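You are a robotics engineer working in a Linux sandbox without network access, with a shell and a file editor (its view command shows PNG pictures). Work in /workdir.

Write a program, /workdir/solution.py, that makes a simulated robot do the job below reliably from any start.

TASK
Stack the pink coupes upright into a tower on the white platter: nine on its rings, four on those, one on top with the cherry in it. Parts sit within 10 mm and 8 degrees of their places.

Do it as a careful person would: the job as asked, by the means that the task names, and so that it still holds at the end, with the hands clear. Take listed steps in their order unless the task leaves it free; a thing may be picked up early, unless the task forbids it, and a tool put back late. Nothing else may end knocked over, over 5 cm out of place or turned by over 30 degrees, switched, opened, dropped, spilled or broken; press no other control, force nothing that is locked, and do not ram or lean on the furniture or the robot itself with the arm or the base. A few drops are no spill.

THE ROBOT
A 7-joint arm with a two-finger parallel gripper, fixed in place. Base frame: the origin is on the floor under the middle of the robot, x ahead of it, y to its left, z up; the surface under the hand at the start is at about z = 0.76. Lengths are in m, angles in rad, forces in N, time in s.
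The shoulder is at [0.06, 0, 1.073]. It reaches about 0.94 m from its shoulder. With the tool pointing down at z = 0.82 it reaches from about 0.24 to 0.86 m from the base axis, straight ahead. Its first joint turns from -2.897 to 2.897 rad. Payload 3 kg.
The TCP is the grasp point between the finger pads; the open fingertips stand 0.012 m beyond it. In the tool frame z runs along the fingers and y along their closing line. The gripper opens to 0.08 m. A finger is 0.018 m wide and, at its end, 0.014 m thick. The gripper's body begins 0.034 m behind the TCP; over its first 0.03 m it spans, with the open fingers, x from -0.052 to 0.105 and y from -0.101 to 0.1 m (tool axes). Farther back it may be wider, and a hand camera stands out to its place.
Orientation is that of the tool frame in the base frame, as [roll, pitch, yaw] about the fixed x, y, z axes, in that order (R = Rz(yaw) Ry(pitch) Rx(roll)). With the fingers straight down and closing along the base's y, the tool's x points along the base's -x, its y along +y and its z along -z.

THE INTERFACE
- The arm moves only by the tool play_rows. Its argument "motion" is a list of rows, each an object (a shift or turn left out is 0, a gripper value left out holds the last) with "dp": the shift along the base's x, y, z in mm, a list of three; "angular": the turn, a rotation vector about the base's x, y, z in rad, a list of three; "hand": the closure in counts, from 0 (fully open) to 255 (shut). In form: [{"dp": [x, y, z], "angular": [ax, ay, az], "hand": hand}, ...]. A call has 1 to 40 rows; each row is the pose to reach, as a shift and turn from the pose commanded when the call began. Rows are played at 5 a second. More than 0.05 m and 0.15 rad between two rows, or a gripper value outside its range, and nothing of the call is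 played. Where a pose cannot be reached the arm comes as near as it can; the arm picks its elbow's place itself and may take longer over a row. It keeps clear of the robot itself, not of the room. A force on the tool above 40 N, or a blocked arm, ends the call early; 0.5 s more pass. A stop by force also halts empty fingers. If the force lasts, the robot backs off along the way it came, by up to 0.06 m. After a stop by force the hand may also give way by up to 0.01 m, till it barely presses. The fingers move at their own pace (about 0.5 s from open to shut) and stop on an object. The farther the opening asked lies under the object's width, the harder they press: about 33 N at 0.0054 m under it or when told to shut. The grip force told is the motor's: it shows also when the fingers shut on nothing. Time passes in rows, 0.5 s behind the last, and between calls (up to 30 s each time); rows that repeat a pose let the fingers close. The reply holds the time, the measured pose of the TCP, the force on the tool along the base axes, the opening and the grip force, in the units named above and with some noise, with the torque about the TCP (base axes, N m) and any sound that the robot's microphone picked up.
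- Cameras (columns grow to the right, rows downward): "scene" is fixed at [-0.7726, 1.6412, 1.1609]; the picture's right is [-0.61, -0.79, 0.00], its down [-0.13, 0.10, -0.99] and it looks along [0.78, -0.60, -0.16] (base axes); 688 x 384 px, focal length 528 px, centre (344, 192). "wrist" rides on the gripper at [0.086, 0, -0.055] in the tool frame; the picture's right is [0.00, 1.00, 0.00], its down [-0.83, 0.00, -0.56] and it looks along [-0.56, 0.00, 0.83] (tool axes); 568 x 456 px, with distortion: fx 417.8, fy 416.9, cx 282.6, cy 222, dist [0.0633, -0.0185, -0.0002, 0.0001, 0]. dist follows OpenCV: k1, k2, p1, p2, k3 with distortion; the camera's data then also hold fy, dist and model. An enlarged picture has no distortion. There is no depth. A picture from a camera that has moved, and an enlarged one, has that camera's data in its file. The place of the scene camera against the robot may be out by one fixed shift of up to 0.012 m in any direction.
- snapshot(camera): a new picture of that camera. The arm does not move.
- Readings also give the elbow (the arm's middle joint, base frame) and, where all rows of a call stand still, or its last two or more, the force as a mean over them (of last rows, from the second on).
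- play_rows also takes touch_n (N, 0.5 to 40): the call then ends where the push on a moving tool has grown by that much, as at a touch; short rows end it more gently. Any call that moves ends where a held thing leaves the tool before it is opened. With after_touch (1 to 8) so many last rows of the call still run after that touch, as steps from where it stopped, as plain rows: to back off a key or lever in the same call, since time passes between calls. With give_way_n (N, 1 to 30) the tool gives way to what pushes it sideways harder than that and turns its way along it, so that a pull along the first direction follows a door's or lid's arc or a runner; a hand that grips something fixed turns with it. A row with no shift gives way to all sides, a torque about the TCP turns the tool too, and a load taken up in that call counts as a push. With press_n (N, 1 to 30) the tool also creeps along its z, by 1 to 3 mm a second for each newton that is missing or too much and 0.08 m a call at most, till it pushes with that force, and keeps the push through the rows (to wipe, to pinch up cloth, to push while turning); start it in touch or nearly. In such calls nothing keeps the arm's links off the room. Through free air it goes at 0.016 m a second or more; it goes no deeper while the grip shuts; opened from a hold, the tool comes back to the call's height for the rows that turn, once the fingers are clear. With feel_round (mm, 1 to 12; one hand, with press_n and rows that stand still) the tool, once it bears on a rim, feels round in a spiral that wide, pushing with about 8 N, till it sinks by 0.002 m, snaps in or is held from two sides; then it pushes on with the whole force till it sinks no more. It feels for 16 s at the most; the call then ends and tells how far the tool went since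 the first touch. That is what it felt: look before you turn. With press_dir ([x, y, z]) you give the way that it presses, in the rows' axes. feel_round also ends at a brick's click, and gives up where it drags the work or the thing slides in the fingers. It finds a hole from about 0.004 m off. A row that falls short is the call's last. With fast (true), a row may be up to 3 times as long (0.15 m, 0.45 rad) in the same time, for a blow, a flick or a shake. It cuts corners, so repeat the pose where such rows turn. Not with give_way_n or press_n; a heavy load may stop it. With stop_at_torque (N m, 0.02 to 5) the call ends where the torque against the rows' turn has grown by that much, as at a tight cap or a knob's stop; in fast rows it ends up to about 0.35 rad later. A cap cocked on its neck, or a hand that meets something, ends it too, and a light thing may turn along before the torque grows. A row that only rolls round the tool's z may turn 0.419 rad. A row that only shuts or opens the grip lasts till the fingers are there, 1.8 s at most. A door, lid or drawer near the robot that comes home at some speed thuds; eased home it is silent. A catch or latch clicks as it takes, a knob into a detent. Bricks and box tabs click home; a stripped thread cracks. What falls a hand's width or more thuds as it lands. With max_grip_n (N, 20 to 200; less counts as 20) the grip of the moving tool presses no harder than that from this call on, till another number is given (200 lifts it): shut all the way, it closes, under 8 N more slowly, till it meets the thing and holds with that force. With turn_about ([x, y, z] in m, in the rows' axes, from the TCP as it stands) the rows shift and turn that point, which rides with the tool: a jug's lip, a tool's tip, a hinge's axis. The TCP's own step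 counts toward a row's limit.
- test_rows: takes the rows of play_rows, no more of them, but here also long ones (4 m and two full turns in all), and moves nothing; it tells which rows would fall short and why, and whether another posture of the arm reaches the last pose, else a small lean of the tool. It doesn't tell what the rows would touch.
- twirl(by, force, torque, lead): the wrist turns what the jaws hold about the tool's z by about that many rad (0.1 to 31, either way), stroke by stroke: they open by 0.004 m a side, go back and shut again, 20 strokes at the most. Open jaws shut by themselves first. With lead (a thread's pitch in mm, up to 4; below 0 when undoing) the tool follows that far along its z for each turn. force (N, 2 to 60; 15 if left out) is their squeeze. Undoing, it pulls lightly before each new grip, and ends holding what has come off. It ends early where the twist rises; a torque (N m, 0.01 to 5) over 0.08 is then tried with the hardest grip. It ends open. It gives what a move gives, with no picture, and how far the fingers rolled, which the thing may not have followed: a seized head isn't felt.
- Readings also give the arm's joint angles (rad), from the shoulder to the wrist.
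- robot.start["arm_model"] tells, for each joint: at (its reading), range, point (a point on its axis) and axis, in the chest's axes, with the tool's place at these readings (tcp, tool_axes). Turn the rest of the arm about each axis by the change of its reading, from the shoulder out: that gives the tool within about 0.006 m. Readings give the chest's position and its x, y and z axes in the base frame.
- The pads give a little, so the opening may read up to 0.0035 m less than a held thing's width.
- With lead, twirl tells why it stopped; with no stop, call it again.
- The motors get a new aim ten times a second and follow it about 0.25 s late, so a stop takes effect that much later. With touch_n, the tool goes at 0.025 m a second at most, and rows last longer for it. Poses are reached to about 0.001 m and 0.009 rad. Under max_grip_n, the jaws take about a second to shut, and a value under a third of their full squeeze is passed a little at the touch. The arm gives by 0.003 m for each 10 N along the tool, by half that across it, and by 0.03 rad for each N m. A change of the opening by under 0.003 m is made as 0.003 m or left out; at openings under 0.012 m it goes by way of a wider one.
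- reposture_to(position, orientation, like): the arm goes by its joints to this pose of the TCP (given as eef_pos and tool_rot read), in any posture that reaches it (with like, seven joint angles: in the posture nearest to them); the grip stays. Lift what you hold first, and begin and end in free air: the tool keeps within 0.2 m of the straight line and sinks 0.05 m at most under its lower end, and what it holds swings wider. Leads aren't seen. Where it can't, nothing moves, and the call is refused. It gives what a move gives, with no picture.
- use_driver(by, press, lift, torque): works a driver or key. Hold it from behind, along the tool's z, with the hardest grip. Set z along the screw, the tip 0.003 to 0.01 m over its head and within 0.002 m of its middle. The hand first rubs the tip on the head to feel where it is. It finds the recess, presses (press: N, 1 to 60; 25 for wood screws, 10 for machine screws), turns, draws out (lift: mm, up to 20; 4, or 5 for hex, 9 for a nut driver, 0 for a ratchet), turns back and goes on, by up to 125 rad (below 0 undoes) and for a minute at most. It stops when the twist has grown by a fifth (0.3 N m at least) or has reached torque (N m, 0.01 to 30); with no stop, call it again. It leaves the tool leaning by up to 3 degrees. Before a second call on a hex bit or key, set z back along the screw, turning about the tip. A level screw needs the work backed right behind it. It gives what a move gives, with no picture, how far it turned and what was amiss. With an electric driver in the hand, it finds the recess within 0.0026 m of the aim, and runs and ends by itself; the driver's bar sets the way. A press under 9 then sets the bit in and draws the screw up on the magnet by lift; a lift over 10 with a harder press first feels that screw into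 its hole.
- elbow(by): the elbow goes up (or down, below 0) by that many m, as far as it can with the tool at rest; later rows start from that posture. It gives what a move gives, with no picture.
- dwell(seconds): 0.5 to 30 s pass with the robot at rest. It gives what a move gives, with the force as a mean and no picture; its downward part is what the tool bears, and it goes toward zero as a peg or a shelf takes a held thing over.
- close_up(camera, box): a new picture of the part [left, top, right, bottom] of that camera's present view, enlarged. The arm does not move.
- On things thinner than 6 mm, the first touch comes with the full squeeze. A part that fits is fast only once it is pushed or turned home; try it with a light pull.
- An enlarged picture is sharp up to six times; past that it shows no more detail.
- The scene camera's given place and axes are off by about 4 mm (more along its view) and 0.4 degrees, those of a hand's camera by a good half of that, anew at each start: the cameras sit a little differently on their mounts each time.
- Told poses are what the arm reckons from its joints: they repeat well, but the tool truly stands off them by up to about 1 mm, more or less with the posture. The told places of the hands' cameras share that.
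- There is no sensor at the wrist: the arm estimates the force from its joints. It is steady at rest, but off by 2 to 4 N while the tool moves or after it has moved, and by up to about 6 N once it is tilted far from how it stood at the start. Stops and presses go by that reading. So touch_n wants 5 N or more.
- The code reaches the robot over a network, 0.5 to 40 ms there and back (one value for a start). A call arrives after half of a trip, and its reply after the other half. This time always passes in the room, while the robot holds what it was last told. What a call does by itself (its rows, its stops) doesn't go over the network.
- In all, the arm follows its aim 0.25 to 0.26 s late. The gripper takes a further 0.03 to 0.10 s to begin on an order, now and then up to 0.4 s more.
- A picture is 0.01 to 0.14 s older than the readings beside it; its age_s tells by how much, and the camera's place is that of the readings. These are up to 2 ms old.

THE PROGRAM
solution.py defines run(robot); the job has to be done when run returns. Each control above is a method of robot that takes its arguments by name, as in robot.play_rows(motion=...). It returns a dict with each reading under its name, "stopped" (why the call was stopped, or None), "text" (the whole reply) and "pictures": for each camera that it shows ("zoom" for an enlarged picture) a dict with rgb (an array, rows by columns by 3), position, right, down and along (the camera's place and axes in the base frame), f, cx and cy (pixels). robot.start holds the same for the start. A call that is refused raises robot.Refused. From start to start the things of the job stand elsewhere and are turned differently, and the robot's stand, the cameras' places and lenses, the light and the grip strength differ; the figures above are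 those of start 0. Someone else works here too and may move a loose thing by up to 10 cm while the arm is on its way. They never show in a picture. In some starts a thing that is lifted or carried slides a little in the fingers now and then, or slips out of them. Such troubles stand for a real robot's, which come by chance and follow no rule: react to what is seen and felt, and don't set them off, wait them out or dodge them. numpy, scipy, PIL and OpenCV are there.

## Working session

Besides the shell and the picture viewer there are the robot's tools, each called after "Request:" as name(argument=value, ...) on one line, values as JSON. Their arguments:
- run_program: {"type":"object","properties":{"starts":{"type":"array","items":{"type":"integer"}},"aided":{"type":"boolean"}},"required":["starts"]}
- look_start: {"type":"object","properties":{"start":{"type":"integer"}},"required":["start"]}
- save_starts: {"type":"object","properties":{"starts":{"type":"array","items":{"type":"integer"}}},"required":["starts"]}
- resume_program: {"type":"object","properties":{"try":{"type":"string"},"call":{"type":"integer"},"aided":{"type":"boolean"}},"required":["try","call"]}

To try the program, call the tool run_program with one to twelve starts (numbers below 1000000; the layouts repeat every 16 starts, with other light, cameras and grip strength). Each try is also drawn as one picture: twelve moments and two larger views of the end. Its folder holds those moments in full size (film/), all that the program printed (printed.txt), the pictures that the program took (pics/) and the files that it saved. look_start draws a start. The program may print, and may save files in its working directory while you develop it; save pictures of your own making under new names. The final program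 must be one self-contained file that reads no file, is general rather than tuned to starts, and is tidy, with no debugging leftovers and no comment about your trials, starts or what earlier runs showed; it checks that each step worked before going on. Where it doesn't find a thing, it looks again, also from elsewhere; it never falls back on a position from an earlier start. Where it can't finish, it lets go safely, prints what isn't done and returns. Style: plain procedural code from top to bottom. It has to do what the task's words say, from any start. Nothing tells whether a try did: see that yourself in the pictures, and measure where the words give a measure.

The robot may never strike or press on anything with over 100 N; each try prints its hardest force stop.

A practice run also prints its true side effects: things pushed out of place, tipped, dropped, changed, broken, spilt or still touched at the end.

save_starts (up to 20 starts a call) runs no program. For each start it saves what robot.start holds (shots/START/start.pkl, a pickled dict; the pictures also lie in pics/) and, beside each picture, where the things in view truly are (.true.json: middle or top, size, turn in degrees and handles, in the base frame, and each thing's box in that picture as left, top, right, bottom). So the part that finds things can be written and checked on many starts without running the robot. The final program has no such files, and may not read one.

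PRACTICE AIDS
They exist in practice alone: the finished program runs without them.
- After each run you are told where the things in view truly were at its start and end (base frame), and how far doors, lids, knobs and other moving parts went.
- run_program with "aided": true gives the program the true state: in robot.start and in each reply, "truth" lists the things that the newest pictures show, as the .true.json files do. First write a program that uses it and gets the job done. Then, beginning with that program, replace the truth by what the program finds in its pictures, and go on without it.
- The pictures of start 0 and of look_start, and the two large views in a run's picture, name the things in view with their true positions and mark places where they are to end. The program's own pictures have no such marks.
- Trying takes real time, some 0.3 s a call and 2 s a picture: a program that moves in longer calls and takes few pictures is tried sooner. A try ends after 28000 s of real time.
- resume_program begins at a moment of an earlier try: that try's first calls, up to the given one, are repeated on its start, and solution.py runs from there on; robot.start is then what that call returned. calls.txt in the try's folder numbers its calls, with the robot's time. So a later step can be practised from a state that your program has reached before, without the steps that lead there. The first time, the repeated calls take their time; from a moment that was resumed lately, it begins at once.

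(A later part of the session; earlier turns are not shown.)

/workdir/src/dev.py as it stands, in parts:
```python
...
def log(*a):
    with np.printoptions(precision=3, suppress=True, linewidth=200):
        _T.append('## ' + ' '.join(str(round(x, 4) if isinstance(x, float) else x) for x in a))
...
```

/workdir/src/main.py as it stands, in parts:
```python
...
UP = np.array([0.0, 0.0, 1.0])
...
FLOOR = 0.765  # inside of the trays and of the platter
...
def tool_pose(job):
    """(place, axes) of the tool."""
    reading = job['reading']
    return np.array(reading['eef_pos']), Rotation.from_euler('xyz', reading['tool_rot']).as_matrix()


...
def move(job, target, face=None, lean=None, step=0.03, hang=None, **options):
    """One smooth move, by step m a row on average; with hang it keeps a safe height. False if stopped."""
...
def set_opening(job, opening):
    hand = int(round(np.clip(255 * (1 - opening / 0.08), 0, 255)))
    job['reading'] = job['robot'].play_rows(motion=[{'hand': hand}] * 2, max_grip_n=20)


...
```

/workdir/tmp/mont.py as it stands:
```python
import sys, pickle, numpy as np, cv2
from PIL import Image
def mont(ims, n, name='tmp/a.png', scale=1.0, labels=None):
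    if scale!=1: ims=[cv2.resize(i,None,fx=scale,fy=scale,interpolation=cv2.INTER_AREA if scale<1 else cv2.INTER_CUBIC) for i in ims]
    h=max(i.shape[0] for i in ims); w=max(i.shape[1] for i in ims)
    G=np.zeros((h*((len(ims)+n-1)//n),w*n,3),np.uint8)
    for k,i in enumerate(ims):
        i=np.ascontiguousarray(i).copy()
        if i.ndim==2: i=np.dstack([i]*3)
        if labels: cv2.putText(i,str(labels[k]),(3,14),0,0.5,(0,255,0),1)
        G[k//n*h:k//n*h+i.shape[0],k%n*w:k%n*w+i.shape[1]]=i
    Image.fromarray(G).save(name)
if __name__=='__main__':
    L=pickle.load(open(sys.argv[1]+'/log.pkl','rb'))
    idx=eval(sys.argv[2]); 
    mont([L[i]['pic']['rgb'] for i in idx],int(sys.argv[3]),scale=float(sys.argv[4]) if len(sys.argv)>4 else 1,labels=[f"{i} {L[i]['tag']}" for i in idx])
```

```bash
cd /workdir && cat > tmp/rm.py <<'E'
import sys,pickle,glob; sys.path.insert(0,'tmp')
import numpy as np
from PIL import Image
from mont import mont
def load(run):
    L=pickle.load(open(run+'/log.pkl','rb'))
    return L
def pic(run,l):
    if 'rgb' not in l['pic']:
        f=glob.glob(f"{run}/pics/{l['n']:03d}_*.png")
        l['pic']['rgb']=np.array(Image.open(f[0]).convert('RGB'))
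    return l['pic']
if __name__=='__main__':
    run=sys.argv[1]; L=load(run); idx=eval(sys.argv[2])
    mont([pic(run,L[i])['rgb'] for i in idx],int(sys.argv[3]),scale=float(sys.argv[4]) if len(sys.argv)>4 else 1,labels=[f"{i} {L[i]['tag'][-28:]}" for i in idx])
E
python3 - <<'E'
import sys; sys.path.insert(0,'/workdir/tmp')
from rm import *
for s in (5,11):
    L=load(f'/workdir/runs/006_start{s}')
    for i,l in enumerate(L[-12:]):
        print(s,len(L)-12+i,l['tag'],[t for t in l['truth'] if 'cherry' in t['name']])
E
python3 tmp/rm.py runs/006_start11 "range(106,118)" 4 0.6
```

```text
5 91 held_band<place_coupe<stack_coupe []
5 92 look_from<look_at_coupe<stack_coupe []
5 93 look_from<look_at_coupe<stack_coupe []
5 94 look_from<take_coupe<stack_coupe []
5 95 take_coupe<stack_coupe []
5 96 held_band<place_coupe<stack_coupe []
5 97 held_band<place_coupe<stack_coupe []
5 98 look_from<look_at_coupe<stack_coupe []
5 99 look_from<look_out<find_cherry [{'name': 'cocktail cherry', 'centre': [0.392, 0.296, 0.776], 'size': [0.021, 0.021, 0.021], 'yaw': -45.0, 'tilt': 0, 'foot_top_z': [0.765, 0.786]}]
5 100 look_from<find_cherry<add_cherry [{'name': 'cocktail cherry', 'centre': [0.392, 0.296, 0.776], 'size': [0.021, 0.021, 0.021], 'yaw': -45.0, 'tilt': 0, 'foot_top_z': [0.765, 0.786]}]
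5 101 look_from<take_cherry<add_cherry [{'name': 'cocktail cherry', 'centre': [0.392, 0.296, 0.776], 'size': [0.021, 0.021, 0.021], 'yaw': -45.0, 'tilt': 0, 'foot_top_z': [0.765, 0.786]}]
5 102 look_from<cherry_in_coupe<add_cherry [{'name': 'cocktail cherry', 'centre': [0.367, 0.555, 0.999], 'size': [0.021, 0.021, 0.021], 'yaw': 18.0, 'tilt': 4, 'foot_top_z': [0.988, 1.011]}]
11 106 look_from<look_out<find_cherry [{'name': 'cocktail cherry', 'centre': [0.359, 0.332, 0.776], 'size': [0.021, 0.021, 0.021], 'yaw': -44.0, 'tilt': 0, 'foot_top_z': [0.765, 0.786]}]
11 107 look_from<find_cherry<add_cherry [{'name': 'cocktail cherry', 'centre': [0.359, 0.332, 0.776], 'size': [0.021, 0.021, 0.021], 'yaw': -44.0, 'tilt': 0, 'foot_top_z': [0.765, 0.786]}]
11 108 look_from<take_cherry<add_cherry [{'name': 'cocktail cherry', 'centre': [0.359, 0.332, 0.776], 'size': [0.021, 0.021, 0.021], 'yaw': -44.0, 'tilt': 0, 'foot_top_z': [0.765, 0.786]}]
11 109 look_from<look_out<find_cherry [{'name': 'cocktail cherry', 'centre': [0.358, 0.332, 0.774], 'size': [0.021, 0.021, 0.021], 'yaw': -44.0, 'tilt': 1, 'foot_top_z': [0.763, 0.785]}]
11 110 look_from<find_cherry<add_cherry [{'name': 'cocktail cherry', 'centre': [0.358, 0.332, 0.774], 'size': [0.021, 0.021, 0.021], 'yaw': -44.0, 'tilt': 1, 'foot_top_z': [0.763, 0.785]}]
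11 111 look_from<take_cherry<add_cherry [{'name': 'cocktail cherry', 'centre': [0.358, 0.332, 0.774], 'size': [0.021, 0.021, 0.021], 'yaw': -44.0, 'tilt': 1, 'foot_top_z': [0.763, 0.785]}]
11 112 look_from<cherry_in_coupe<add_cherry [{'name': 'cocktail cherry', 'centre': [0.327, 0.591, 0.999], 'size': [0.021, 0.021, 0.021], 'yaw': 21.0, 'tilt': 32, 'foot_top_z': [0.982, 1.016]}]
11 113 look_from<look_out<find_cherry [{'name': 'cocktail cherry', 'centre': [0.327, 0.591, 0.999], 'size': [0.021, 0.021, 0.021], 'yaw': 21.0, 'tilt': 32, 'foot_top_z': [0.982, 1.016]}]
11 114 look_from<look_out<find_cherry [{'name': 'cocktail cherry', 'centre': [0.327, 0.591, 0.999], 'size': [0.021, 0.021, 0.021], 'yaw': 21.0, 'tilt': 32, 'foot_top_z': [0.982, 1.016]}]
11 115 look_from<look_out<find_cherry [{'name': 'cocktail cherry', 'centre': [0.327, 0.591, 0.999], 'size': [0.021, 0.021, 0.021], 'yaw': 21.0, 'tilt': 32, 'foot_top_z': [0.982, 1.016]}]
11 116 look_from<look_out<find_cherry [{'name': 'cocktail cherry', 'centre': [0.327, 0.591, 0.999], 'size': [0.021, 0.021, 0.021], 'yaw': 21.0, 'tilt': 32, 'foot_top_z': [0.982, 1.016]}]
11 117 look_from<find_cherry<add_cherry [{'name': 'cocktail cherry', 'centre': [0.327, 0.59, 0.999], 'size': [0.021, 0.021, 0.021], 'yaw': 22.0, 'tilt': 34, 'foot_top_z': [0.982, 1.016]}]Traceback (most recent call last):
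  File "/workdir/tmp/rm.py", line 15, in <module>
    mont([pic(run,L[i])['rgb'] for i in idx],int(sys.argv[3]),scale=float(sys.argv[4]) if len(sys.argv)>4 else 1,labels=[f"{i} {L[i]['tag'][-28:]}" for i in idx])
          ~~~^^^^^^^^^^
  File "/workdir/tmp/rm.py", line 11, in pic
    l['pic']['rgb']=np.array(Image.open(f[0]).convert('RGB'))
                                        ~^^^
IndexError: list index out of range
```

```bash
cd /workdir && ls runs/006_start11/pics | head -8; ls runs/006_start11/pics | wc -l; ls runs/006_start11/pics | tail -6; head -8 runs/006_start11/calls.txt; sed -n 1,8p runs/006_start11/log.txt | cut -c1-100; tail -5 runs/006_start11/calls.txt; sed -n 66,78p runs/006_start11/log.txt | cut -c1-200
```

```text
000_scene.json
000_scene.png
000_wrist.json
000_wrist.png
003_wrist.json
003_wrist.png
005_wrist.json
005_wrist.png
240
486_wrist.json
486_wrist.png
488_wrist.json
488_wrist.png
491_wrist.json
491_wrist.png
1 5.3 s play_rows
2 5.3 s snapshot
3 7.4 s play_rows
4 7.4 s snapshot
5 10.0 s play_rows
6 10.0 s snapshot
7 13.3 s play_rows
8 13.3 s snapshot
1 travel<look_from<look_out t5.3 p[-0.0655, 0.3585, 1.1622] F[-0.7, -1.0, -1.1] w0.0799 g0.0 q[2.31,
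2 pic 0 look_from<look_out<find_platter
3 travel<look_from<look_out t7.4 p[-0.1092, 0.3362, 1.1628] F[0.0, -1.8, 0.1] w0.0799 g0.0 q[2.76, -
4 pic 1 look_from<look_out<find_platter
5 travel<look_from<look_out t10.0 p[0.0844, 0.3789, 1.1637] F[-0.6, -0.6, -0.7] w0.0799 g0.0 q[2.27,
6 pic 2 look_from<look_out<find_platter
7 travel<look_from<find_platter t13.3 p[0.2897, 0.5069, 1.0145] F[-1.8, -0.9, 0.0] w0.0799 g0.1 q[2.
8 pic 3 look_from<find_platter
439 720.7 s play_rows
440 724.4 s play_rows
441 724.4 s snapshot
442 726.5 s play_rows
443 727.7 s play_rows
65 back_off<place_coupe<stack_coupe t109.3 p[0.3759, 0.6274, 0.8708] F[-0.4, 2.0, 0.3] w0.0737 g0.0 q[1.58, 0.74, -0.57, 1.68, 0.65, 0.75, -0.82]  
66 travel<look_from<look_at_coupe t110.6 p[0.376, 0.6276, 0.8986] F[0.2, -0.7, 0.9] w0.0737 g0.1 q[1.6, 0.7, -0.59, 1.68, 0.61, 0.79, -0.8]  
67 travel<look_from<look_at_coupe t112.1 p[0.375, 0.6027, 0.9463] F[-0.1, -0.4, -0.9] w0.0737 g0.1 q[1.66, 0.56, -0.66, 1.79, 0.57, 0.8, -0.8]  
68 pic 23 look_from<look_at_coupe<stack_coupe
## placed 1 [ 0.354 -2.043  0.157] 0.9306
69 travel<look_from<look_at_coupe t117.1 p[0.5205, 0.1431, 0.9468] F[-1.0, -0.7, -1.0] w0.0737 g0.1 q[1.54, -0.18, -1.27, 2.55, -0.34, 0.5, 0.24]  
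70 pic 24 look_from<look_at_coupe<stack_coupe
71 set_opening<take_coupe<stack_coupe t118.1 p[0.5205, 0.1431, 0.9468] F[-1.0, -0.7, -1.0] w0.0737 g0.0 q[1.54, -0.18, -1.27, 2.55, -0.34, 0.5, 0.24]  
72 travel<look_from<take_coupe t119.8 p[0.5496, 0.1508, 0.8986] F[-1.9, -1.7, 0.8] w0.0737 g0.0 q[2.36, -0.28, -2.12, 2.45, -0.56, 0.43, 0.4]  
73 travel<look_from<take_coupe t120.9 p[0.5494, 0.1508, 0.8911] F[-1.2, 0.2, 1.0] w0.0737 g0.1 q[2.39, -0.3, -2.15, 2.44, -0.59, 0.41, 0.43]  
74 pic 25 look_from<take_coupe<stack_coupe
75 take_coupe<stack_coupe t124.5 p[0.5504, 0.1507, 0.8409] F[-0.6, 0.6, 1.5] w0.0737 g0.1 q[2.48, -0.47, -2.29, 2.39, -0.93, 0.39, 0.66]  
76 pic 26 take_coupe<stack_coupe
```

```bash
cd /workdir && python3 - <<'E'
s=open('tmp/rm.py').read()
s=s.replace("""    return L
""","""    F=sorted(glob.glob(run+'/pics/*.png'),key=lambda f:int(f.split('/')[-1].split('_')[0])); F=[f for f in F if int(f.split('/')[-1].split('_')[0])>0]
    for l,f in zip(L,F): l['file']=f
    return L
""").replace("""        f=glob.glob(f"{run}/pics/{l['n']:03d}_*.png")
        l['pic']['rgb']=np.array(Image.open(f[0]).convert('RGB'))""","""        l['pic']['rgb']=np.array(Image.open(l['file']).convert('RGB'))""")
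open('tmp/rm.py','w').write(s)
E
python3 tmp/rm.py runs/006_start11 "range(106,118)" 4 0.6; sed -n 79,135p runs/006_start11/log.txt | grep -v " pic " | sed -E 's/ F\[[^]]*\] w[0-9.]+ g[0-9.]+//' | cut -c1-150; for s in 5 7 8; do grep -o "q\[[^]]*\]" runs/006_start$s/log.txt | tr -d 'q[]' | python3 -c "
import sys,numpy as np
q=np.array([[float(x) for x in l.split(',')] for l in sys.stdin]); print(q.min(0),q.max(0))"; done; python3 -c "
import pickle; s=pickle.load(open('shots/0/start.pkl','rb')); print(s['arm_model'])"
```

```text
77 set_opening<take_coupe<stack_coupe t126.0 p[0.5505, 0.1507, 0.8409] q[2.48, -0.47, -2.29, 2.39, -0.93, 0.39, 0.66]  
78 travel<place_coupe<stack_coupe t128.5 p[0.5504, 0.1502, 0.9495] q[1.93, -0.26, -1.66, 2.44, -0.48, 0.55, 0.34]  
79 travel<place_coupe<stack_coupe t132.5 p[0.3437, 0.504, 0.9489] q[2.86, -1.16, -1.59, 2.12, -1.32, 1.2, 0.58]  
81 travel<place_coupe<stack_coupe t133.3 p[0.3438, 0.504, 0.9493] q[2.85, -1.14, -1.6, 2.12, -1.31, 1.18, 0.57]  
82 place_coupe<stack_coupe t134.4 p[0.3451, 0.5052, 0.9489] q[2.86, -1.14, -1.6, 2.12, -1.3, 1.18, 0.57]  
84 place_coupe<stack_coupe t135.5 p[0.3465, 0.5057, 0.9488] q[2.86, -1.24, -1.56, 2.11, -1.39, 1.27, 0.6]  
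85 place_coupe<stack_coupe t136.8 p[0.3478, 0.506, 0.9478] q[2.86, -1.24, -1.57, 2.11, -1.38, 1.25, 0.59]  
## PUT BACK
86 travel<put_back<stack_coupe t141.1 p[0.5501, 0.1509, 0.9491] q[1.93, -1.22, -1.49, 2.34, -1.39, 1.27, 0.85]  
87 travel<put_back<stack_coupe t143.2 p[0.5506, 0.1508, 0.8655] q[1.98, -1.26, -1.68, 2.34, -1.57, 1.17, 0.9]  
88 put_back<stack_coupe t146.7 p[0.5506, 0.1503, 0.8415] q[2.0, -1.28, -1.74, 2.34, -1.61, 1.13, 0.9]  
89 set_opening<back_off<put_back t147.8 p[0.5506, 0.1503, 0.8415] q[2.0, -1.28, -1.74, 2.34, -1.61, 1.13, 0.9]  
90 back_off<put_back<stack_coupe t149.5 p[0.5453, 0.1484, 0.8705] q[1.96, -1.25, -1.67, 2.36, -1.55, 1.16, 0.89]  
91 travel<look_from<look_at_coupe t150.9 p[0.5451, 0.1491, 0.8994] q[1.94, -1.24, -1.6, 2.37, -1.49, 1.2, 0.87]  
92 travel<look_from<look_at_coupe t152.4 p[0.5213, 0.1415, 0.9458] q[1.84, -1.22, -1.46, 2.44, -1.4, 1.25, 0.86]  
94 set_opening<take_coupe<stack_coupe t153.5 p[0.5213, 0.1415, 0.9458] q[1.84, -1.22, -1.46, 2.44, -1.4, 1.25, 0.86]  
95 travel<look_from<take_coupe t155.0 p[0.5497, 0.1511, 0.8994] q[1.96, -1.24, -1.61, 2.35, -1.5, 1.2, 0.88]  
96 travel<look_from<take_coupe t156.1 p[0.5497, 0.1509, 0.8912] q[1.96, -1.24, -1.63, 2.35, -1.51, 1.18, 0.88]  
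98 take_coupe<stack_coupe t159.7 p[0.5499, 0.1506, 0.8411] q[2.0, -1.27, -1.74, 2.34, -1.62, 1.13, 0.92]  
100 set_opening<take_coupe<stack_coupe t161.2 p[0.5499, 0.1504, 0.8411] q[2.01, -1.27, -1.74, 2.33, -1.61, 1.14, 0.9]  
101 travel<place_coupe<stack_coupe t163.7 p[0.5495, 0.1512, 0.9493] q[1.93, -1.21, -1.49, 2.34, -1.38, 1.27, 0.84]  
102 travel<place_coupe<stack_coupe t167.4 p[0.3441, 0.5038, 0.9489] q[2.85, -1.22, -1.57, 2.12, -1.36, 1.24, 0.59]  
104 travel<place_coupe<stack_coupe t168.2 p[0.3438, 0.5049, 0.9492] q[2.86, -1.22, -1.57, 2.12, -1.36, 1.25, 0.59]  
105 place_coupe<stack_coupe t169.3 p[0.3452, 0.5049, 0.9491] q[2.86, -1.19, -1.58, 2.12, -1.35, 1.22, 0.59]  
107 place_coupe<stack_coupe t170.7 p[0.3465, 0.505, 0.9486] q[2.86, -1.22, -1.57, 2.11, -1.37, 1.25, 0.59]  
108 place_coupe<stack_coupe t172.0 p[0.3474, 0.506, 0.9482] q[2.86, -1.22, -1.57, 2.11, -1.37, 1.25, 0.59]  
## PUT BACK
109 travel<put_back<stack_coupe t176.3 p[0.5496, 0.1503, 0.9488] q[1.93, -1.22, -1.49, 2.34, -1.4, 1.27, 0.85]  
110 travel<put_back<stack_coupe t178.4 p[0.5501, 0.1509, 0.8662] q[1.98, -1.27, -1.68, 2.35, -1.57, 1.16, 0.9]  
111 put_back<stack_coupe t181.9 p[0.5504, 0.1501, 0.8412] q[2.0, -1.27, -1.74, 2.34, -1.62, 1.13, 0.92]  
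112 set_opening<back_off<put_back t182.8 p[0.5504, 0.1501, 0.8412] q[2.0, -1.27, -1.74, 2.34, -1.62, 1.13, 0.92]  
113 back_off<put_back<stack_coupe t184.5 p[0.5445, 0.1483, 0.8707] q[1.96, -1.26, -1.67, 2.37, -1.56, 1.18, 0.9]  
114 travel<look_from<look_at_coupe t185.8 p[0.5451, 0.1485, 0.8989] q[1.94, -1.24, -1.6, 2.37, -1.49, 1.2, 0.88]  
115 travel<look_from<look_at_coupe t187.3 p[0.5208, 0.1421, 0.9462] q[1.84, -1.23, -1.46, 2.44, -1.4, 1.27, 0.87]  
117 set_opening<take_coupe<stack_coupe t188.4 p[0.5209, 0.1422, 0.946] q[1.85, -1.23, -1.46, 2.44, -1.4, 1.27, 0.87]  
118 travel<look_from<take_coupe t189.9 p[0.5492, 0.1505, 0.8991] q[1.95, -1.25, -1.61, 2.35, -1.5, 1.2, 0.87]  
119 travel<look_from<take_coupe t191.0 p[0.5504, 0.1505, 0.8912] q[1.96, -1.25, -1.62, 2.35, -1.51, 1.19, 0.88]  
121 take_coupe<stack_coupe t194.6 p[0.5505, 0.1499, 0.8417] q[2.0, -1.28, -1.74, 2.33, -1.61, 1.14, 0.91]  
123 set_opening<take_coupe<stack_coupe t196.2 p[0.5505, 0.1499, 0.8417] q[2.0, -1.28, -1.74, 2.33, -1.61, 1.14, 0.91]  
124 travel<place_coupe<stack_coupe t198.7 p[0.5511, 0.1501, 0.9492] q[1.93, -1.22, -1.49, 2.33, -1.39, 1.27, 0.84]  
125 travel<place_coupe<stack_coupe t205.9 p[0.2821, 0.6087, 0.9482] q[1.92, 0.49, -0.76, 1.92, 0.57, 0.76, -0.68]  
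127 travel<place_coupe<stack_coupe t207.2 p[0.2835, 0.638, 0.9487] q[1.87, 0.56, -0.72, 1.81, 0.59, 0.79, -0.66]  
128 place_coupe<stack_coupe t211.5 p[0.2836, 0.6388, 0.8737] q[1.8, 0.68, -0.63, 1.81, 0.69, 0.68, -0.73]  
130 place_coupe<stack_coupe t214.2 p[0.2838, 0.6379, 0.8496] q[1.79, 0.73, -0.61, 1.8, 0.74, 0.66, -0.77]  
131 place_coupe<stack_coupe t216.8 p[0.2833, 0.6383, 0.8419] q[1.78, 0.74, -0.6, 1.8, 0.75, 0.65, -0.77]  
[ 1.   -0.96 -2.15  1.31 -1.2   0.27 -1.25] [2.84 0.97 0.45 2.65 0.85 1.56 1.17]
[-0.22 -0.9  -0.12  1.64 -0.71  0.13 -0.97] [1.26 0.81 1.09 2.78 0.43 1.47 1.3 ]
[ 0.88 -0.93 -2.33  1.83 -1.23  0.06 -1.34] [ 2.88  0.66 -0.1   2.9   1.02  1.48  1.04]
{'at': [1.30778, -0.15341, 0.00401, 2.42374, 0.00052, 0.87127, 1.31144], 'range': [[-2.86234, 2.86234], [-1.72788, 1.72788], [-2.86234, 2.86234], [0.10472, 3.03687], [-2.86234, 2.86234], [-0.57596, 3.12414], [-3.64774, 2.07694]], 'point': [[0.06, 0.0, 0.0], [0.06, 0.0, 0.0], [0.0474, -0.0467, 0.3123], [0.0683, 0.0322, 0.3249], [0.1573, 0.3675, 0.1408], [0.1573, 0.3675, 0.1408], [0.1799, 0.4526, 0.0338]], 'axis': [[0.0, 0.0, 1.0], [-0.9656, 0.2601, 0.0], [-0.0398, -0.1476, 0.9882], [-0.9666, 0.2562, -0.0006], [0.1964, 0.7396, -0.6438], [-0.9666, 0.2565, -0.0003], [0.0003, 0.0001, -1.0]], 'slides': [False, False, False, False, False, False, False], 'tcp': [0.1799, 0.4526, -0.0662], 'tool_axes': [[-1.0, 0.0, -0.0003], [0.0, 1.0, 0.0001], [0.0003, 0.0001, -1.0]]}
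```

View /workdir/tmp/a.png

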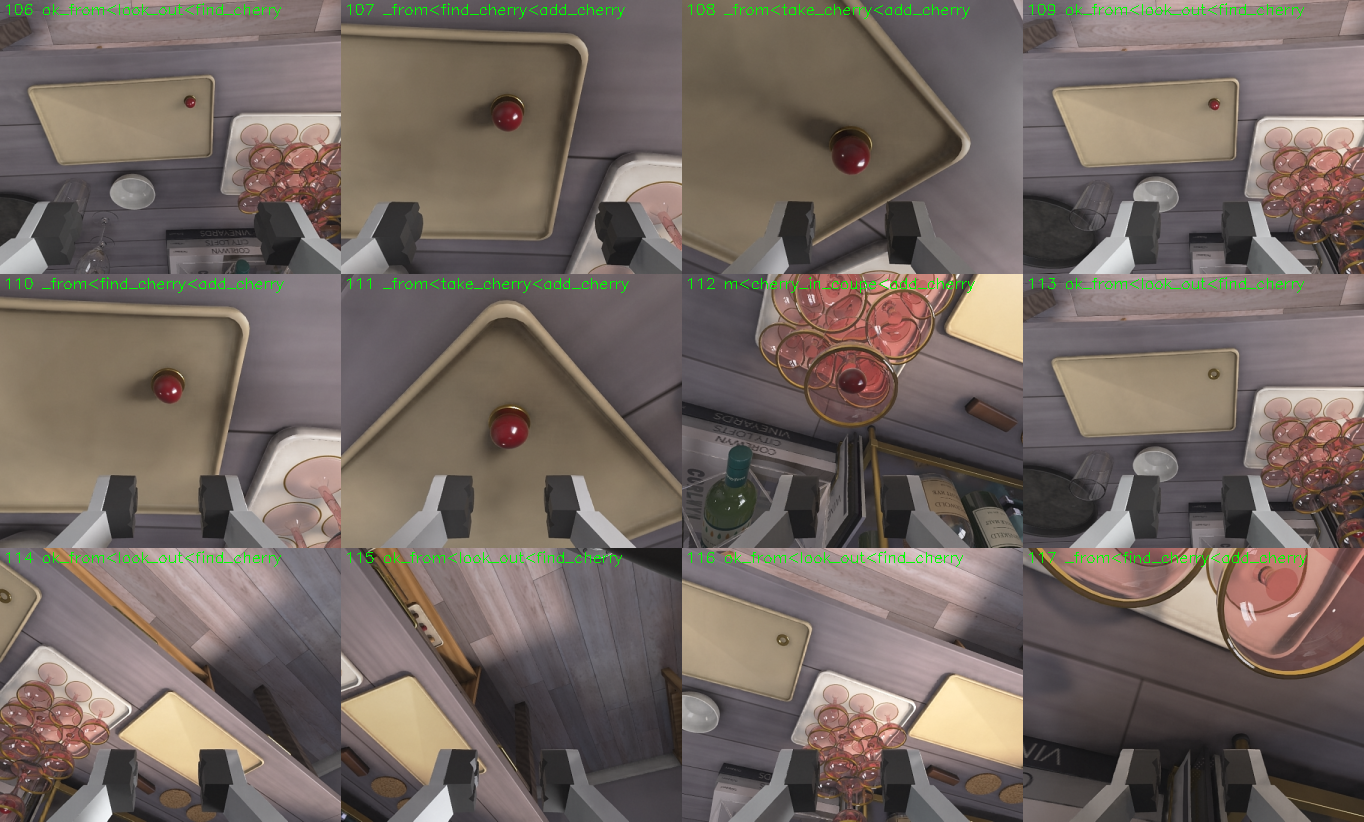

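```bash
cd /workdir
for s in 0 1 2 3 4 6 13 14; do echo == $s; ls runs/005_start$s | tr '\n' ' '; tail -12 runs/005_start$s/printed.txt | cut -c1-200; done 2>&1 | head -120
```

```text
== 0
calls.txt film film.png log.pkl pics printed.txt solution.py Traceback (most recent call last):
  File "<frozen runpy>", line 203, in _run_module_as_main
  File "<frozen runpy>", line 88, in _run_code
  File "solution.py", line 54, in run
    try: job(robot)
         ~~~^^^^^^^
  File "solution.py", line 128, in job
    ch = np.array([t for t in T if 'cherry' in t['name']][0]['centre'])
                  ~~~~~~~~~~~~~~~~~~~~~~~~~~~~~~~~~~~~~~~^^^
IndexError: list index out of range
== 1
calls.txt film film.png log.pkl pics printed.txt solution.py    STATE near [ -1.  -1. -36.] tilt 1
set t 342.5 p [0.563, 0.1249, 1.0114] err [0.1 0.1 1.3] F [-1.2, -0.7, 1.9] w 0.0615 18.2 q [0.58, -0.08, -0.35, 2.37, 0.09, 0.7, -0.61]  
open t 343.4 p [0.5631, 0.1248, 1.0095] err [ 0.1 -0.1 -1.9] F [-1.2, -0.2, -1.4] w 0.0715 0.1 q [0.58, -0.08, -0.35, 2.37, 0.09, 0.7, -0.61]  
away t 345.4 p [0.5406, 0.1031, 1.1069] err [ 0.2 -0.1 -0.1] F [-3.0, 0.3, 1.4] w 0.0715 0.0 q [0.61, -0.3, -0.4, 2.31, -0.02, 0.95, -0.54]  
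hover t 349.4 p [0.3757, -0.0457, 0.8455] err [-0.3  0.3  0.5] F [-2.4, 0.0, 1.0] w 0.0395 0.0 q [0.25, -0.14, -0.45, 2.97, -0.2, 0.3, 0.14]  
down t 352.7 p [0.3762, -0.0463, 0.7844] err [ 0.2 -0.3  3.4] F [-1.0, -0.5, -0.2] w 0.0395 0.1 q [0.2, 0.18, -0.2, 2.91, 0.54, 0.06, -0.39] stopped in row 7: the force on the tool passed its limit at
grip t 354.1 p [0.3762, -0.0463, 0.7843] err [ 0.   0.  -0.1] F [-1.0, -0.2, 0.2] w 0.0245 0.0 q [0.21, 0.18, -0.2, 2.91, 0.55, 0.06, -0.39]  
grip t 355.0 p [0.3762, -0.0463, 0.7843] err [0. 0. 0.] F [-0.9, -0.3, 0.2] w 0.02 2.1 q [0.2, 0.18, -0.2, 2.91, 0.55, 0.06, -0.39]  
carry t 359.3 p [0.5624, 0.1246, 1.0664] err [ 0.4  0.6 -0.6] F [-1.5, -1.5, 0.7] w 0.02 1.7 q [0.51, -0.08, -0.26, 2.18, -0.02, 1.05, 0.02]  
set t 362.3 p [0.5619, 0.1233, 1.0206] err [-0.1 -0.7  5.6] F [-0.7, 1.0, 0.0] w 0.0198 1.3 q [0.5, -0.04, -0.26, 2.25, -0.02, 0.93, 0.01] stopped in row 12: the force on the tool changed by as much a
open t 364.2 p [0.5621, 0.1232, 1.0213] err [ 0.2 -0.1  0.7] F [-0.8, 0.9, 0.2] w 0.022 0.0 q [0.5, -0.04, -0.26, 2.25, -0.02, 0.93, 0.01]  
away t 365.8 p [0.5622, 0.1239, 1.0972] err [ 0.2 -0.1  0.2] F [-2.2, -0.2, -0.2] w 0.0222 0.1 q [0.5, -0.11, -0.25, 2.13, -0.04, 1.12, 0.03]  
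== 2
calls.txt film film.png log.pkl pics printed.txt solution.py    STATE near [  1.  -3. -36.] tilt 0
set t 344.8 p [0.4245, 0.5432, 1.012] err [-0.3 -0.2  1.6] F [-1.1, 2.2, 2.6] w 0.0601 18.2 q [0.58, 0.28, 0.39, 1.97, 0.2, 0.65, -0.86]  
open t 345.9 p [0.4245, 0.5432, 1.0098] err [ 0.   0.  -2.2] F [-0.4, 1.8, -0.1] w 0.072 0.1 q [0.58, 0.28, 0.39, 1.97, 0.2, 0.65, -0.86]  
away t 347.8 p [0.4275, 0.5108, 1.1075] err [-0.1 -0.3  0.5] F [-0.4, 1.8, -0.9] w 0.072 0.1 q [0.52, 0.1, 0.39, 1.94, 0.26, 0.87, -0.9]  
hover t 352.0 p [0.4764, 0.3134, 0.8446] err [ 0.4  0.4 -0.4] F [-0.4, 1.1, -1.6] w 0.0394 0.0 q [0.46, 0.32, 0.18, 2.33, -0.12, 0.5, 0.08]  
down t 355.3 p [0.4754, 0.3132, 0.7812] err [-0.6  0.2  0.2] F [-0.7, 1.4, -1.0] w 0.0394 0.1 q [0.49, 0.48, 0.13, 2.3, -0.18, 0.37, 0.13]  
grip t 356.9 p [0.4754, 0.3133, 0.7813] err [0.  0.1 0.1] F [-0.7, 1.3, -1.0] w 0.0244 0.1 q [0.49, 0.48, 0.13, 2.3, -0.18, 0.37, 0.13]  
grip t 357.9 p [0.4755, 0.3133, 0.7813] err [0.1 0.  0. ] F [-0.6, 1.4, -1.0] w 0.019 7.2 q [0.49, 0.48, 0.13, 2.3, -0.18, 0.37, 0.13] stopped in row 2: the held thing left the tool; the commanded pos
carry t 361.9 p [0.4251, 0.5414, 1.0668] err [ 0.1  0.4 -0.2] F [-0.4, 1.6, -0.8] w 0.019 7.2 q [0.64, 0.35, 0.39, 1.64, -0.14, 1.19, 0.09]  
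set t 365.0 p [0.4244, 0.5408, 1.0179] err [-0.6 -0.2  2.9] F [-0.1, 1.9, -0.2] w 0.0189 7.1 q [0.64, 0.39, 0.38, 1.71, -0.16, 1.08, 0.1] stopped in row 12: the force on the tool changed by as much as
open t 366.1 p [0.4244, 0.5408, 1.0177] err [ 0.   0.  -0.2] F [-0.3, 2.3, -0.3] w 0.0222 0.0 q [0.64, 0.39, 0.38, 1.71, -0.16, 1.08, 0.1]  
away t 367.6 p [0.4246, 0.5406, 1.0971] err [-0.4 -0.4  0.1] F [-0.1, 0.3, -2.2] w 0.0224 0.1 q [0.64, 0.33, 0.4, 1.59, -0.13, 1.25, 0.08]  
== 3
calls.txt film film.png log.pkl pics printed.txt solution.py    STATE near [  0.  -2. -35.] tilt 0
set t 343.4 p [0.5097, 0.5635, 1.0112] err [-0.1  0.1  0.8] F [-1.2, 1.8, 3.1] w 0.0615 19.7 q [0.77, 0.47, 0.11, 1.66, 0.28, 0.79, -0.96]  
open t 344.5 p [0.5096, 0.5635, 1.0112] err [-0.1  0.   0. ] F [-1.2, 1.7, 2.8] w 0.0714 0.1 q [0.77, 0.47, 0.11, 1.66, 0.28, 0.79, -0.96]  
away t 346.4 p [0.5122, 0.5303, 1.1065] err [ 0.1 -0.8 -0.5] F [0.8, 0.7, -0.8] w 0.0714 0.1 q [0.72, 0.31, 0.11, 1.64, 0.27, 0.96, -0.95]  
hover t 350.8 p [0.5347, 0.2979, 0.8458] err [-0.3  0.9 -0.2] F [0.0, 0.4, 3.5] w 0.0391 0.0 q [0.68, 0.4, -0.12, 2.18, 0.09, 0.57, -0.06]  
down t 354.1 p [0.5352, 0.2963, 0.7823] err [ 0.2 -0.7  0.3] F [-0.2, 0.4, 2.8] w 0.0391 0.1 q [0.66, 0.54, -0.09, 2.16, 0.11, 0.44, -0.08]  
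grip t 355.2 p [0.5352, 0.2963, 0.7824] err [0.  0.  0.1] F [-0.1, 0.4, 2.8] w 0.0241 0.0 q [0.66, 0.54, -0.09, 2.16, 0.11, 0.44, -0.08]  
grip t 356.2 p [0.5352, 0.2963, 0.7824] err [0. 0. 0.] F [-0.4, 0.0, 3.0] w 0.0201 2.7 q [0.66, 0.54, -0.09, 2.16, 0.11, 0.44, -0.08]  
carry t 360.3 p [0.5097, 0.5618, 1.0668] err [-0.3  0.8 -0.2] F [-0.3, 0.1, -0.7] w 0.0201 3.0 q [0.89, 0.57, 0.01, 1.27, 0.0, 1.31, 0.0]  
set t 363.3 p [0.5103, 0.5607, 1.0194] err [ 0.3 -0.3  4.4] F [0.9, 1.0, 2.4] w 0.0201 2.7 q [0.88, 0.59, 0.01, 1.36, -0.0, 1.2, 0.0] stopped in row 12: the force on the tool changed by as much as was
open t 364.6 p [0.5104, 0.5607, 1.0193] err [ 0.1  0.  -0.1] F [1.1, 1.0, 2.4] w 0.0221 0.1 q [0.88, 0.59, 0.01, 1.36, -0.0, 1.2, 0.0]  
away t 366.1 p [0.5098, 0.561, 1.0971] err [-0.2  0.   0.1] F [0.5, 0.4, 1.7] w 0.0221 0.0 q [0.88, 0.56, 0.02, 1.2, -0.01, 1.38, 0.0]  
== 4
calls.txt film film.png log.pkl pics printed.txt solution.py    STATE near [ -1.   0. -35.] tilt 1
set t 341.9 p [0.5605, -0.3041, 1.0104] err [ 0.3 -0.1  0.3] F [-0.5, -0.7, 0.0] w 0.0594 17.2 q [-1.08, 0.13, 0.53, 2.13, 0.04, 0.75, -0.59]  
open t 343.2 p [0.5607, -0.3042, 1.0096] err [ 0.2 -0.1 -0.8] F [-0.8, 0.0, 0.0] w 0.0715 0.1 q [-1.08, 0.13, 0.53, 2.14, 0.04, 0.75, -0.59]  
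away t 345.1 p [0.5283, -0.3035, 1.1074] err [-0.7  0.5  0.4] F [-2.0, 0.2, -2.2] w 0.0715 0.0 q [-1.1, -0.08, 0.48, 2.09, 0.16, 0.98, -0.69]  
hover t 349.0 p [0.2962, -0.3223, 0.8462] err [ 0.2 -0.3  0.2] F [-0.5, -1.4, -1.0] w 0.0394 0.2 q [-1.46, 0.06, 0.51, 2.73, -0.08, 0.35, 0.06]  
down t 352.3 p [0.2962, -0.322, 0.7821] err [0.2 0.  0.1] F [0.1, -1.5, -0.4] w 0.0394 0.1 q [-1.35, 0.3, 0.31, 2.67, -0.48, 0.2, 0.35]  
grip t 353.5 p [0.2962, -0.322, 0.7821] err [0. 0. 0.] F [0.1, -1.6, -0.4] w 0.0253 0.0 q [-1.35, 0.3, 0.31, 2.67, -0.48, 0.2, 0.35]  
grip t 354.6 p [0.2962, -0.322, 0.7821] err [0. 0. 0.] F [0.1, -1.7, -0.3] w 0.02 2.5 q [-1.35, 0.3, 0.31, 2.67, -0.48, 0.2, 0.35]  
carry t 358.7 p [0.5588, -0.3044, 1.0666] err [-0.2 -0.4 -0.4] F [-0.6, -1.1, -0.5] w 0.02 1.9 q [-1.31, 0.16, 0.8, 1.94, -0.13, 1.09, 0.08]  
set t 361.6 p [0.5591, -0.3045, 1.0202] err [ 0.1 -0.5  5.2] F [0.4, -0.5, -0.6] w 0.02 1.9 q [-1.33, 0.23, 0.83, 2.0, -0.2, 0.99, 0.13] stopped in row 12: the force on the tool changed by as much as 
open t 366.7 p [0.5592, -0.3045, 1.0209] err [0.1 0.  0.7] F [-0.8, -0.9, -1.0] w 0.022 0.1 q [-1.33, 0.23, 0.83, 2.0, -0.2, 0.99, 0.13]  
away t 368.2 p [0.5591, -0.3047, 1.0971] err [ 0.1 -0.7  0.1] F [0.2, 0.0, -1.1] w 0.022 0.1 q [-1.34, 0.13, 0.83, 1.89, -0.1, 1.16, 0.07]  
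== 6
calls.txt film film.png log.pkl pics printed.txt solution.py    STATE near [ -1.  -1. -35.] tilt 1
set t 352.3 p [0.3394, 0.4541, 1.0111] err [ 0.4 -0.1  1. ] F [1.4, 0.5, -1.6] w 0.0605 17.8 q [0.73, -0.04, 0.27, 2.32, 0.15, 0.71, -0.67] stopped in row 8: the force on the tool changed by as much a
open t 353.4 p [0.3394, 0.4541, 1.0111] err [0. 0. 0.] F [1.4, 0.6, -1.9] w 0.0724 0.0 q [0.73, -0.04, 0.27, 2.32, 0.15, 0.71, -0.67]  
away t 355.4 p [0.3392, 0.4228, 1.1071] err [ 0.2 -0.2  0.1] F [0.0, 0.0, -1.1] w 0.0724 0.2 q [0.71, -0.23, 0.23, 2.26, 0.19, 0.97, -0.73]  
hover t 359.6 p [0.3435, 0.2001, 0.8454] err [-0.5  0.1  0.4] F [1.3, 2.0, -1.4] w 0.0392 0.0 q [0.37, -0.06, 0.26, 2.89, 0.05, 0.31, -0.03]  
down t 362.9 p [0.3443, 0.2001, 0.7843] err [0.3 0.1 3.3] F [-1.3, 1.0, -0.3] w 0.0392 0.1 q [0.42, 0.2, 0.12, 2.85, -0.24, 0.1, 0.17] stopped in row 7: the force on the tool changed by as much as was
grip t 364.1 p [0.3442, 0.2002, 0.7843] err [-0.1  0.1  0. ] F [-1.2, 0.7, -0.2] w 0.0245 0.1 q [0.43, 0.2, 0.12, 2.85, -0.24, 0.1, 0.17]  
grip t 365.2 p [0.3442, 0.2003, 0.7845] err [0.  0.1 0.2] F [-1.1, 1.1, -0.3] w 0.0191 5.0 q [0.43, 0.2, 0.12, 2.85, -0.24, 0.1, 0.17]  
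carry t 369.4 p [0.3391, 0.4529, 1.0667] err [ 0.1 -0.1 -0.3] F [-0.4, -1.2, -0.6] w 0.0191 5.0 q [0.5, -0.05, 0.51, 2.13, 0.03, 1.05, -0.02]  
set t 372.4 p [0.3393, 0.453, 1.017] err [0.3 0.  2. ] F [-0.7, -1.5, 2.3] w 0.0187 4.3 q [0.51, 0.02, 0.52, 2.2, -0.01, 0.92, 0.01]  
open t 378.1 p [0.3394, 0.4536, 1.0162] err [ 0.1  0.6 -0.8] F [0.0, -0.4, 1.9] w 0.0216 0.0 q [0.51, 0.02, 0.52, 2.2, -0.01, 0.93, 0.01]  
away t 379.9 p [0.3386, 0.4521, 1.096] err [-0.4 -0.9 -1. ] F [0.3, -0.5, -3.9] w 0.0216 0.1 q [0.5, -0.08, 0.51, 2.08, 0.04, 1.13, -0.03]  
== 13
calls.txt film film.png log.pkl pics printed.txt solution.py    STATE near [ -1.  -2. -35.] tilt 1
set t 340.3 p [0.3033, 0.5655, 1.0114] err [0.2 0.1 1. ] F [-2.0, 0.2, 2.5] w 0.0615 17.3 q [0.82, 0.15, 0.34, 2.16, 0.17, 0.52, -0.52]  
open t 341.2 p [0.3033, 0.5653, 1.01] err [ 0.  -0.2 -1.4] F [-0.7, -0.6, -0.9] w 0.0716 0.1 q [0.82, 0.15, 0.34, 2.17, 0.17, 0.51, -0.52]  
away t 343.1 p [0.3027, 0.5324, 1.1078] err [ 0.7 -0.6  0.8] F [-0.3, 0.5, 0.3] w 0.0716 0.1 q [0.78, -0.07, 0.34, 2.15, 0.24, 0.74, -0.57]  
hover t 346.9 p [0.3692, 0.3337, 0.8444] err [-0.8  0.7 -0.6] F [0.5, 1.8, -1.0] w 0.0398 0.0 q [0.61, 0.18, 0.2, 2.55, -0.09, 0.42, 0.06]  
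down t 350.1 p [0.3702, 0.3327, 0.7808] err [ 0.2 -0.3 -0.2] F [0.4, 0.8, 0.3] w 0.0398 0.1 q [0.65, 0.37, 0.13, 2.52, -0.18, 0.27, 0.13]  
grip t 351.5 p [0.3702, 0.3327, 0.7809] err [0.  0.  0.1] F [0.5, 0.7, 0.9] w 0.0238 0.1 q [0.65, 0.37, 0.13, 2.52, -0.18, 0.27, 0.14]  
grip t 353.0 p [0.3702, 0.3327, 0.7808] err [ 0.   0.  -0.1] F [0.5, 0.7, 0.9] w 0.0197 0.0 q [0.65, 0.37, 0.13, 2.52, -0.18, 0.27, 0.14]  
carry t 356.9 p [0.3032, 0.564, 1.0676] err [0.2 1.  0.6] F [-0.2, 0.4, 0.1] w 0.0197 0.0 q [0.76, 0.22, 0.44, 1.82, -0.1, 1.12, 0.07]  
set t 359.8 p [0.3033, 0.5631, 1.02] err [0.3 0.1 5. ] F [-1.0, 0.2, -1.0] w 0.0196 0.1 q [0.76, 0.26, 0.43, 1.89, -0.13, 1.02, 0.09] stopped in row 12: the force on the tool changed by as much as was
open t 360.9 p [0.3033, 0.5631, 1.0197] err [ 0.   0.  -0.3] F [-0.9, 0.3, -0.9] w 0.0224 0.1 q [0.76, 0.26, 0.43, 1.89, -0.13, 1.02, 0.09]  
away t 362.5 p [0.3032, 0.5627, 1.0973] err [ 0.2 -0.3  0.3] F [-1.0, 0.9, -1.8] w 0.0226 0.0 q [0.75, 0.2, 0.44, 1.77, -0.09, 1.19, 0.06]  
== 14
calls.txt film film.png log.pkl pics printed.txt solution.py    STATE near [ -1.  -2. -34.] tilt 0
set t 339.2 p [0.3418, 0.6007, 1.0107] err [-0.   0.3  0.3] F [-1.0, -1.0, -0.5] w 0.0608 17.0 q [1.39, 0.29, -0.3, 1.95, 0.43, 0.65, -0.83]  
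open t 340.1 p [0.3418, 0.6006, 1.0095] err [ 0.  -0.1 -1.2] F [-0.9, -1.3, 0.4] w 0.0718 0.0 q [1.39, 0.29, -0.29, 1.95, 0.43, 0.64, -0.84]  
away t 342.0 p [0.3443, 0.567, 1.1078] err [ 0.2 -1.1  0.8] F [-1.8, -0.6, 0.4] w 0.0718 0.1 q [1.37, 0.09, -0.31, 1.95, 0.3, 0.82, -0.75]  
hover t 345.9 p [0.4096, 0.3728, 0.8448] err [-0.4  0.8 -0.2] F [-2.1, 0.0, 0.5] w 0.0398 0.0 q [1.21, 0.32, -0.37, 2.35, 0.25, 0.51, -0.17]  
down t 349.2 p [0.4104, 0.3716, 0.7807] err [ 0.4 -0.4 -0.3] F [-0.8, -0.2, 2.5] w 0.0398 0.0 q [1.16, 0.48, -0.29, 2.32, 0.38, 0.37, -0.27]  
grip t 350.3 p [0.4102, 0.3719, 0.7808] err [-0.2  0.3  0.1] F [-0.6, -1.0, 0.9] w 0.0257 0.1 q [1.17, 0.48, -0.3, 2.32, 0.37, 0.38, -0.26]  
grip t 351.4 p [0.4102, 0.3719, 0.7808] err [0. 0. 0.] F [-0.3, -1.0, 0.9] w 0.0168 20.0 q [1.17, 0.48, -0.3, 2.32, 0.37, 0.38, -0.26] stopped in row 2: the held thing left the tool; the commanded pos
carry t 355.3 p [0.3413, 0.5985, 1.0667] err [-0.7  0.5 -0.3] F [-2.4, -0.9, 0.3] w 0.0168 19.8 q [1.4, 0.37, -0.32, 1.6, 0.12, 1.19, -0.07]  
set t 358.2 p [0.3422, 0.5977, 1.0155] err [ 0.2 -0.3  0.5] F [-1.6, -0.1, 0.5] w 0.0168 19.5 q [1.39, 0.4, -0.3, 1.68, 0.13, 1.08, -0.08]  
open t 363.9 p [0.3422, 0.5977, 1.0155] err [0. 0. 0.] F [-1.6, -0.3, 0.2] w 0.0215 0.1 q [1.39, 0.4, -0.3, 1.68, 0.13, 1.08, -0.08]  
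away t 365.7 p [0.3429, 0.5974, 1.0967] err [ 0.9 -0.6 -0.3] F [-1.4, 0.0, 0.7] w 0.0215 0.2 q [1.37, 0.35, -0.29, 1.54, 0.1, 1.26, -0.06]  
```

```bash
cd /workdir && cat > exp.sh <<'E'
#!/bin/bash
cd /workdir; cat src/main.py $1 > solution.py; python3 -m py_compile solution.py
E
chmod +x exp.sh; cat > tmp/e1.py <<'E'

def run(robot):
    job = {'robot': robot, 'reading': robot.start, 'mount': np.zeros(6), 'floor': FLOOR,'loose': [], 'placed': {}, 'home': None}
    def show(tag):
        r=job['reading']; s=robot.snapshot(camera='wrist')
        print(tag,r['time'],r['eef_pos'],r['contact_force'],r['gripper_width'],r['grasp_force'],r['stopped'],[(t['centre'],t['tilt']) for t in s['truth'] if 'cherry' in t['name']])
    show('start')
    set_opening(job,.025); show('25')
    set_opening(job,.020); show('20')
    print(job['reading']['text'])
    set_opening(job,.03); show('30')
    move(job,tool_pose(job)[0]+.04*UP); show('up')
E
./exp.sh tmp/e1.py
```

```text
(no output)
```

Request:
resume_program(try="runs/006_start5", call=353, aided=true)

```text
start 5: the program ran to its end; ended at 593 s after 9 calls; force stops 0; side effects: ch cherry broken; picture: runs/007_start5/film.png
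truly, at the start (base frame, m): white platter middle [0.368, 0.553, 0.767], turned -47.0 degrees; pink coupe glass middle [-0.075, 0.763, 0.807], turned -45.0 degrees; pink coupe glass middle [-0.012, 0.701, 0.807], turned -45.0 degrees; pink coupe glass middle [0.05, 0.639, 0.807], turned -45.0 degrees; pink coupe glass middle [0.127, 0.573, 0.807], turned -98.0 degrees; pink coupe glass middle [0.056, 0.769, 0.807], turned -45.0 degrees; pink coupe glass middle [0.118, 0.706, 0.807], turned -45.0 degrees; pink coupe glass middle [0.19, 0.654, 0.807], turned -105.0 degrees; pink coupe glass middle [0.455, 0.234, 0.807], turned -45.0 degrees; pink coupe glass middle [0.517, 0.172, 0.807], turned -45.0 degrees; pink coupe glass middle [0.579, 0.11, 0.807], turned -45.0 degrees; pink coupe glass middle [0.447, 0.353, 0.807], turned -170.0 degrees; pink coupe glass middle [0.522, 0.302, 0.807], turned -45.0 degrees; pink coupe glass middle [0.585, 0.24, 0.807], turned -45.0 degrees; pink coupe glass middle [0.647, 0.178, 0.807], turned -45.0 degrees; cocktail cherry middle [0.392, 0.296, 0.776], turned -45.0 degrees
truly, at the end (base frame, m): white platter middle [0.368, 0.553, 0.767], turned -47.0 degrees; pink coupe glass middle [0.367, 0.553, 0.976], turned -57.0 degrees; pink coupe glass middle [0.414, 0.553, 0.892], turned -53.0 degrees; pink coupe glass middle [0.366, 0.461, 0.807], turned -47.0 degrees; pink coupe glass middle [0.414, 0.505, 0.807], turned -93.0 degrees; pink coupe glass middle [0.367, 0.508, 0.892], turned -47.0 degrees; pink coupe glass middle [0.322, 0.555, 0.892], turned -42.0 degrees; pink coupe glass middle [0.37, 0.602, 0.892], turned -105.0 degrees; pink coupe glass middle [0.371, 0.647, 0.807], turned 33.0 degrees; pink coupe glass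 middle [0.416, 0.598, 0.807], turned 33.0 degrees; pink coupe glass middle [0.462, 0.552, 0.807], turned 32.0 degrees; pink coupe glass middle [0.325, 0.602, 0.807], turned -121.0 degrees; pink coupe glass middle [0.369, 0.554, 0.807], turned 36.0 degrees; cocktail cherry middle [0.393, 0.298, 0.774], turned -45.0 degrees; glass tray middle [0.52, 0.238, 0.766], turned -45.0 degrees; dip dish middle [0.657, 0.361, 0.78], turned -45.0 degrees
start 586.9 [0.3928, 0.2975, 0.7836] [0.4, -3.5, 1.1] 0.03 0.0 None [([0.392, 0.296, 0.776], 0)]
25 588.1 [0.3928, 0.2975, 0.7836] [0.3, -3.4, 1.0] 0.0251 0.1 None [([0.392, 0.296, 0.776], 0)]
20 590.0 [0.393, 0.2971, 0.7836] [1.4, -2.3, 1.3] 0.0203 0.0 None [([0.393, 0.298, 0.774], 1)]
time: 590.0
eef_pos: [0.393, 0.2971, 0.7836]
tool_rot: [3.133, -0.002, 3.086]
contact_force: [1.4, -2.3, 1.3]
mean force: [0.75, -3.01, 1.21]
ft_torque: [0.16, 0.14, 0.03]
gripper_width: 0.0203
grasp_force: 0.0
joint angles: [1.316, 0.405, -0.475, 2.515, 0.644, 0.316, 0.311]
elbow: [0.1449, 0.176, 1.3339]
joints allow a turn about the tool's z of: [2.094, -5.236]
chest position: [0.0, -0.0, 1.073]
chest axes: [[1.0, 0.0, 0.0], [0.0, 1.0, 0.0], [0.0, 0.0, 1.0]]
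30 591.1 [0.393, 0.2971, 0.7836] [1.3, -2.7, 1.4] 0.0304 0.2 None [([0.393, 0.298, 0.774], 1)]
up 592.5 [0.3931, 0.2975, 0.8235] [-1.6, -3.1, -1.0] 0.0304 0.1 None [([0.393, 0.298, 0.774], 1)]
```

```bash
cd /workdir && python3 - <<'E'
import sys,glob; sys.path.insert(0,'tmp')
from mont import *
F=sorted(glob.glob('runs/007_start5/pics/*wrist.png')); print(F)
mont([np.array(Image.open(f).convert('RGB'))[200:456,130:440] for f in F[-5:]],3,scale=1.5,labels=[f[-13:] for f in F[-5:]])
E
```

```text
['runs/007_start5/pics/401_wrist.png', 'runs/007_start5/pics/403_wrist.png', 'runs/007_start5/pics/405_wrist.png', 'runs/007_start5/pics/407_wrist.png', 'runs/007_start5/pics/409_wrist.png']
```

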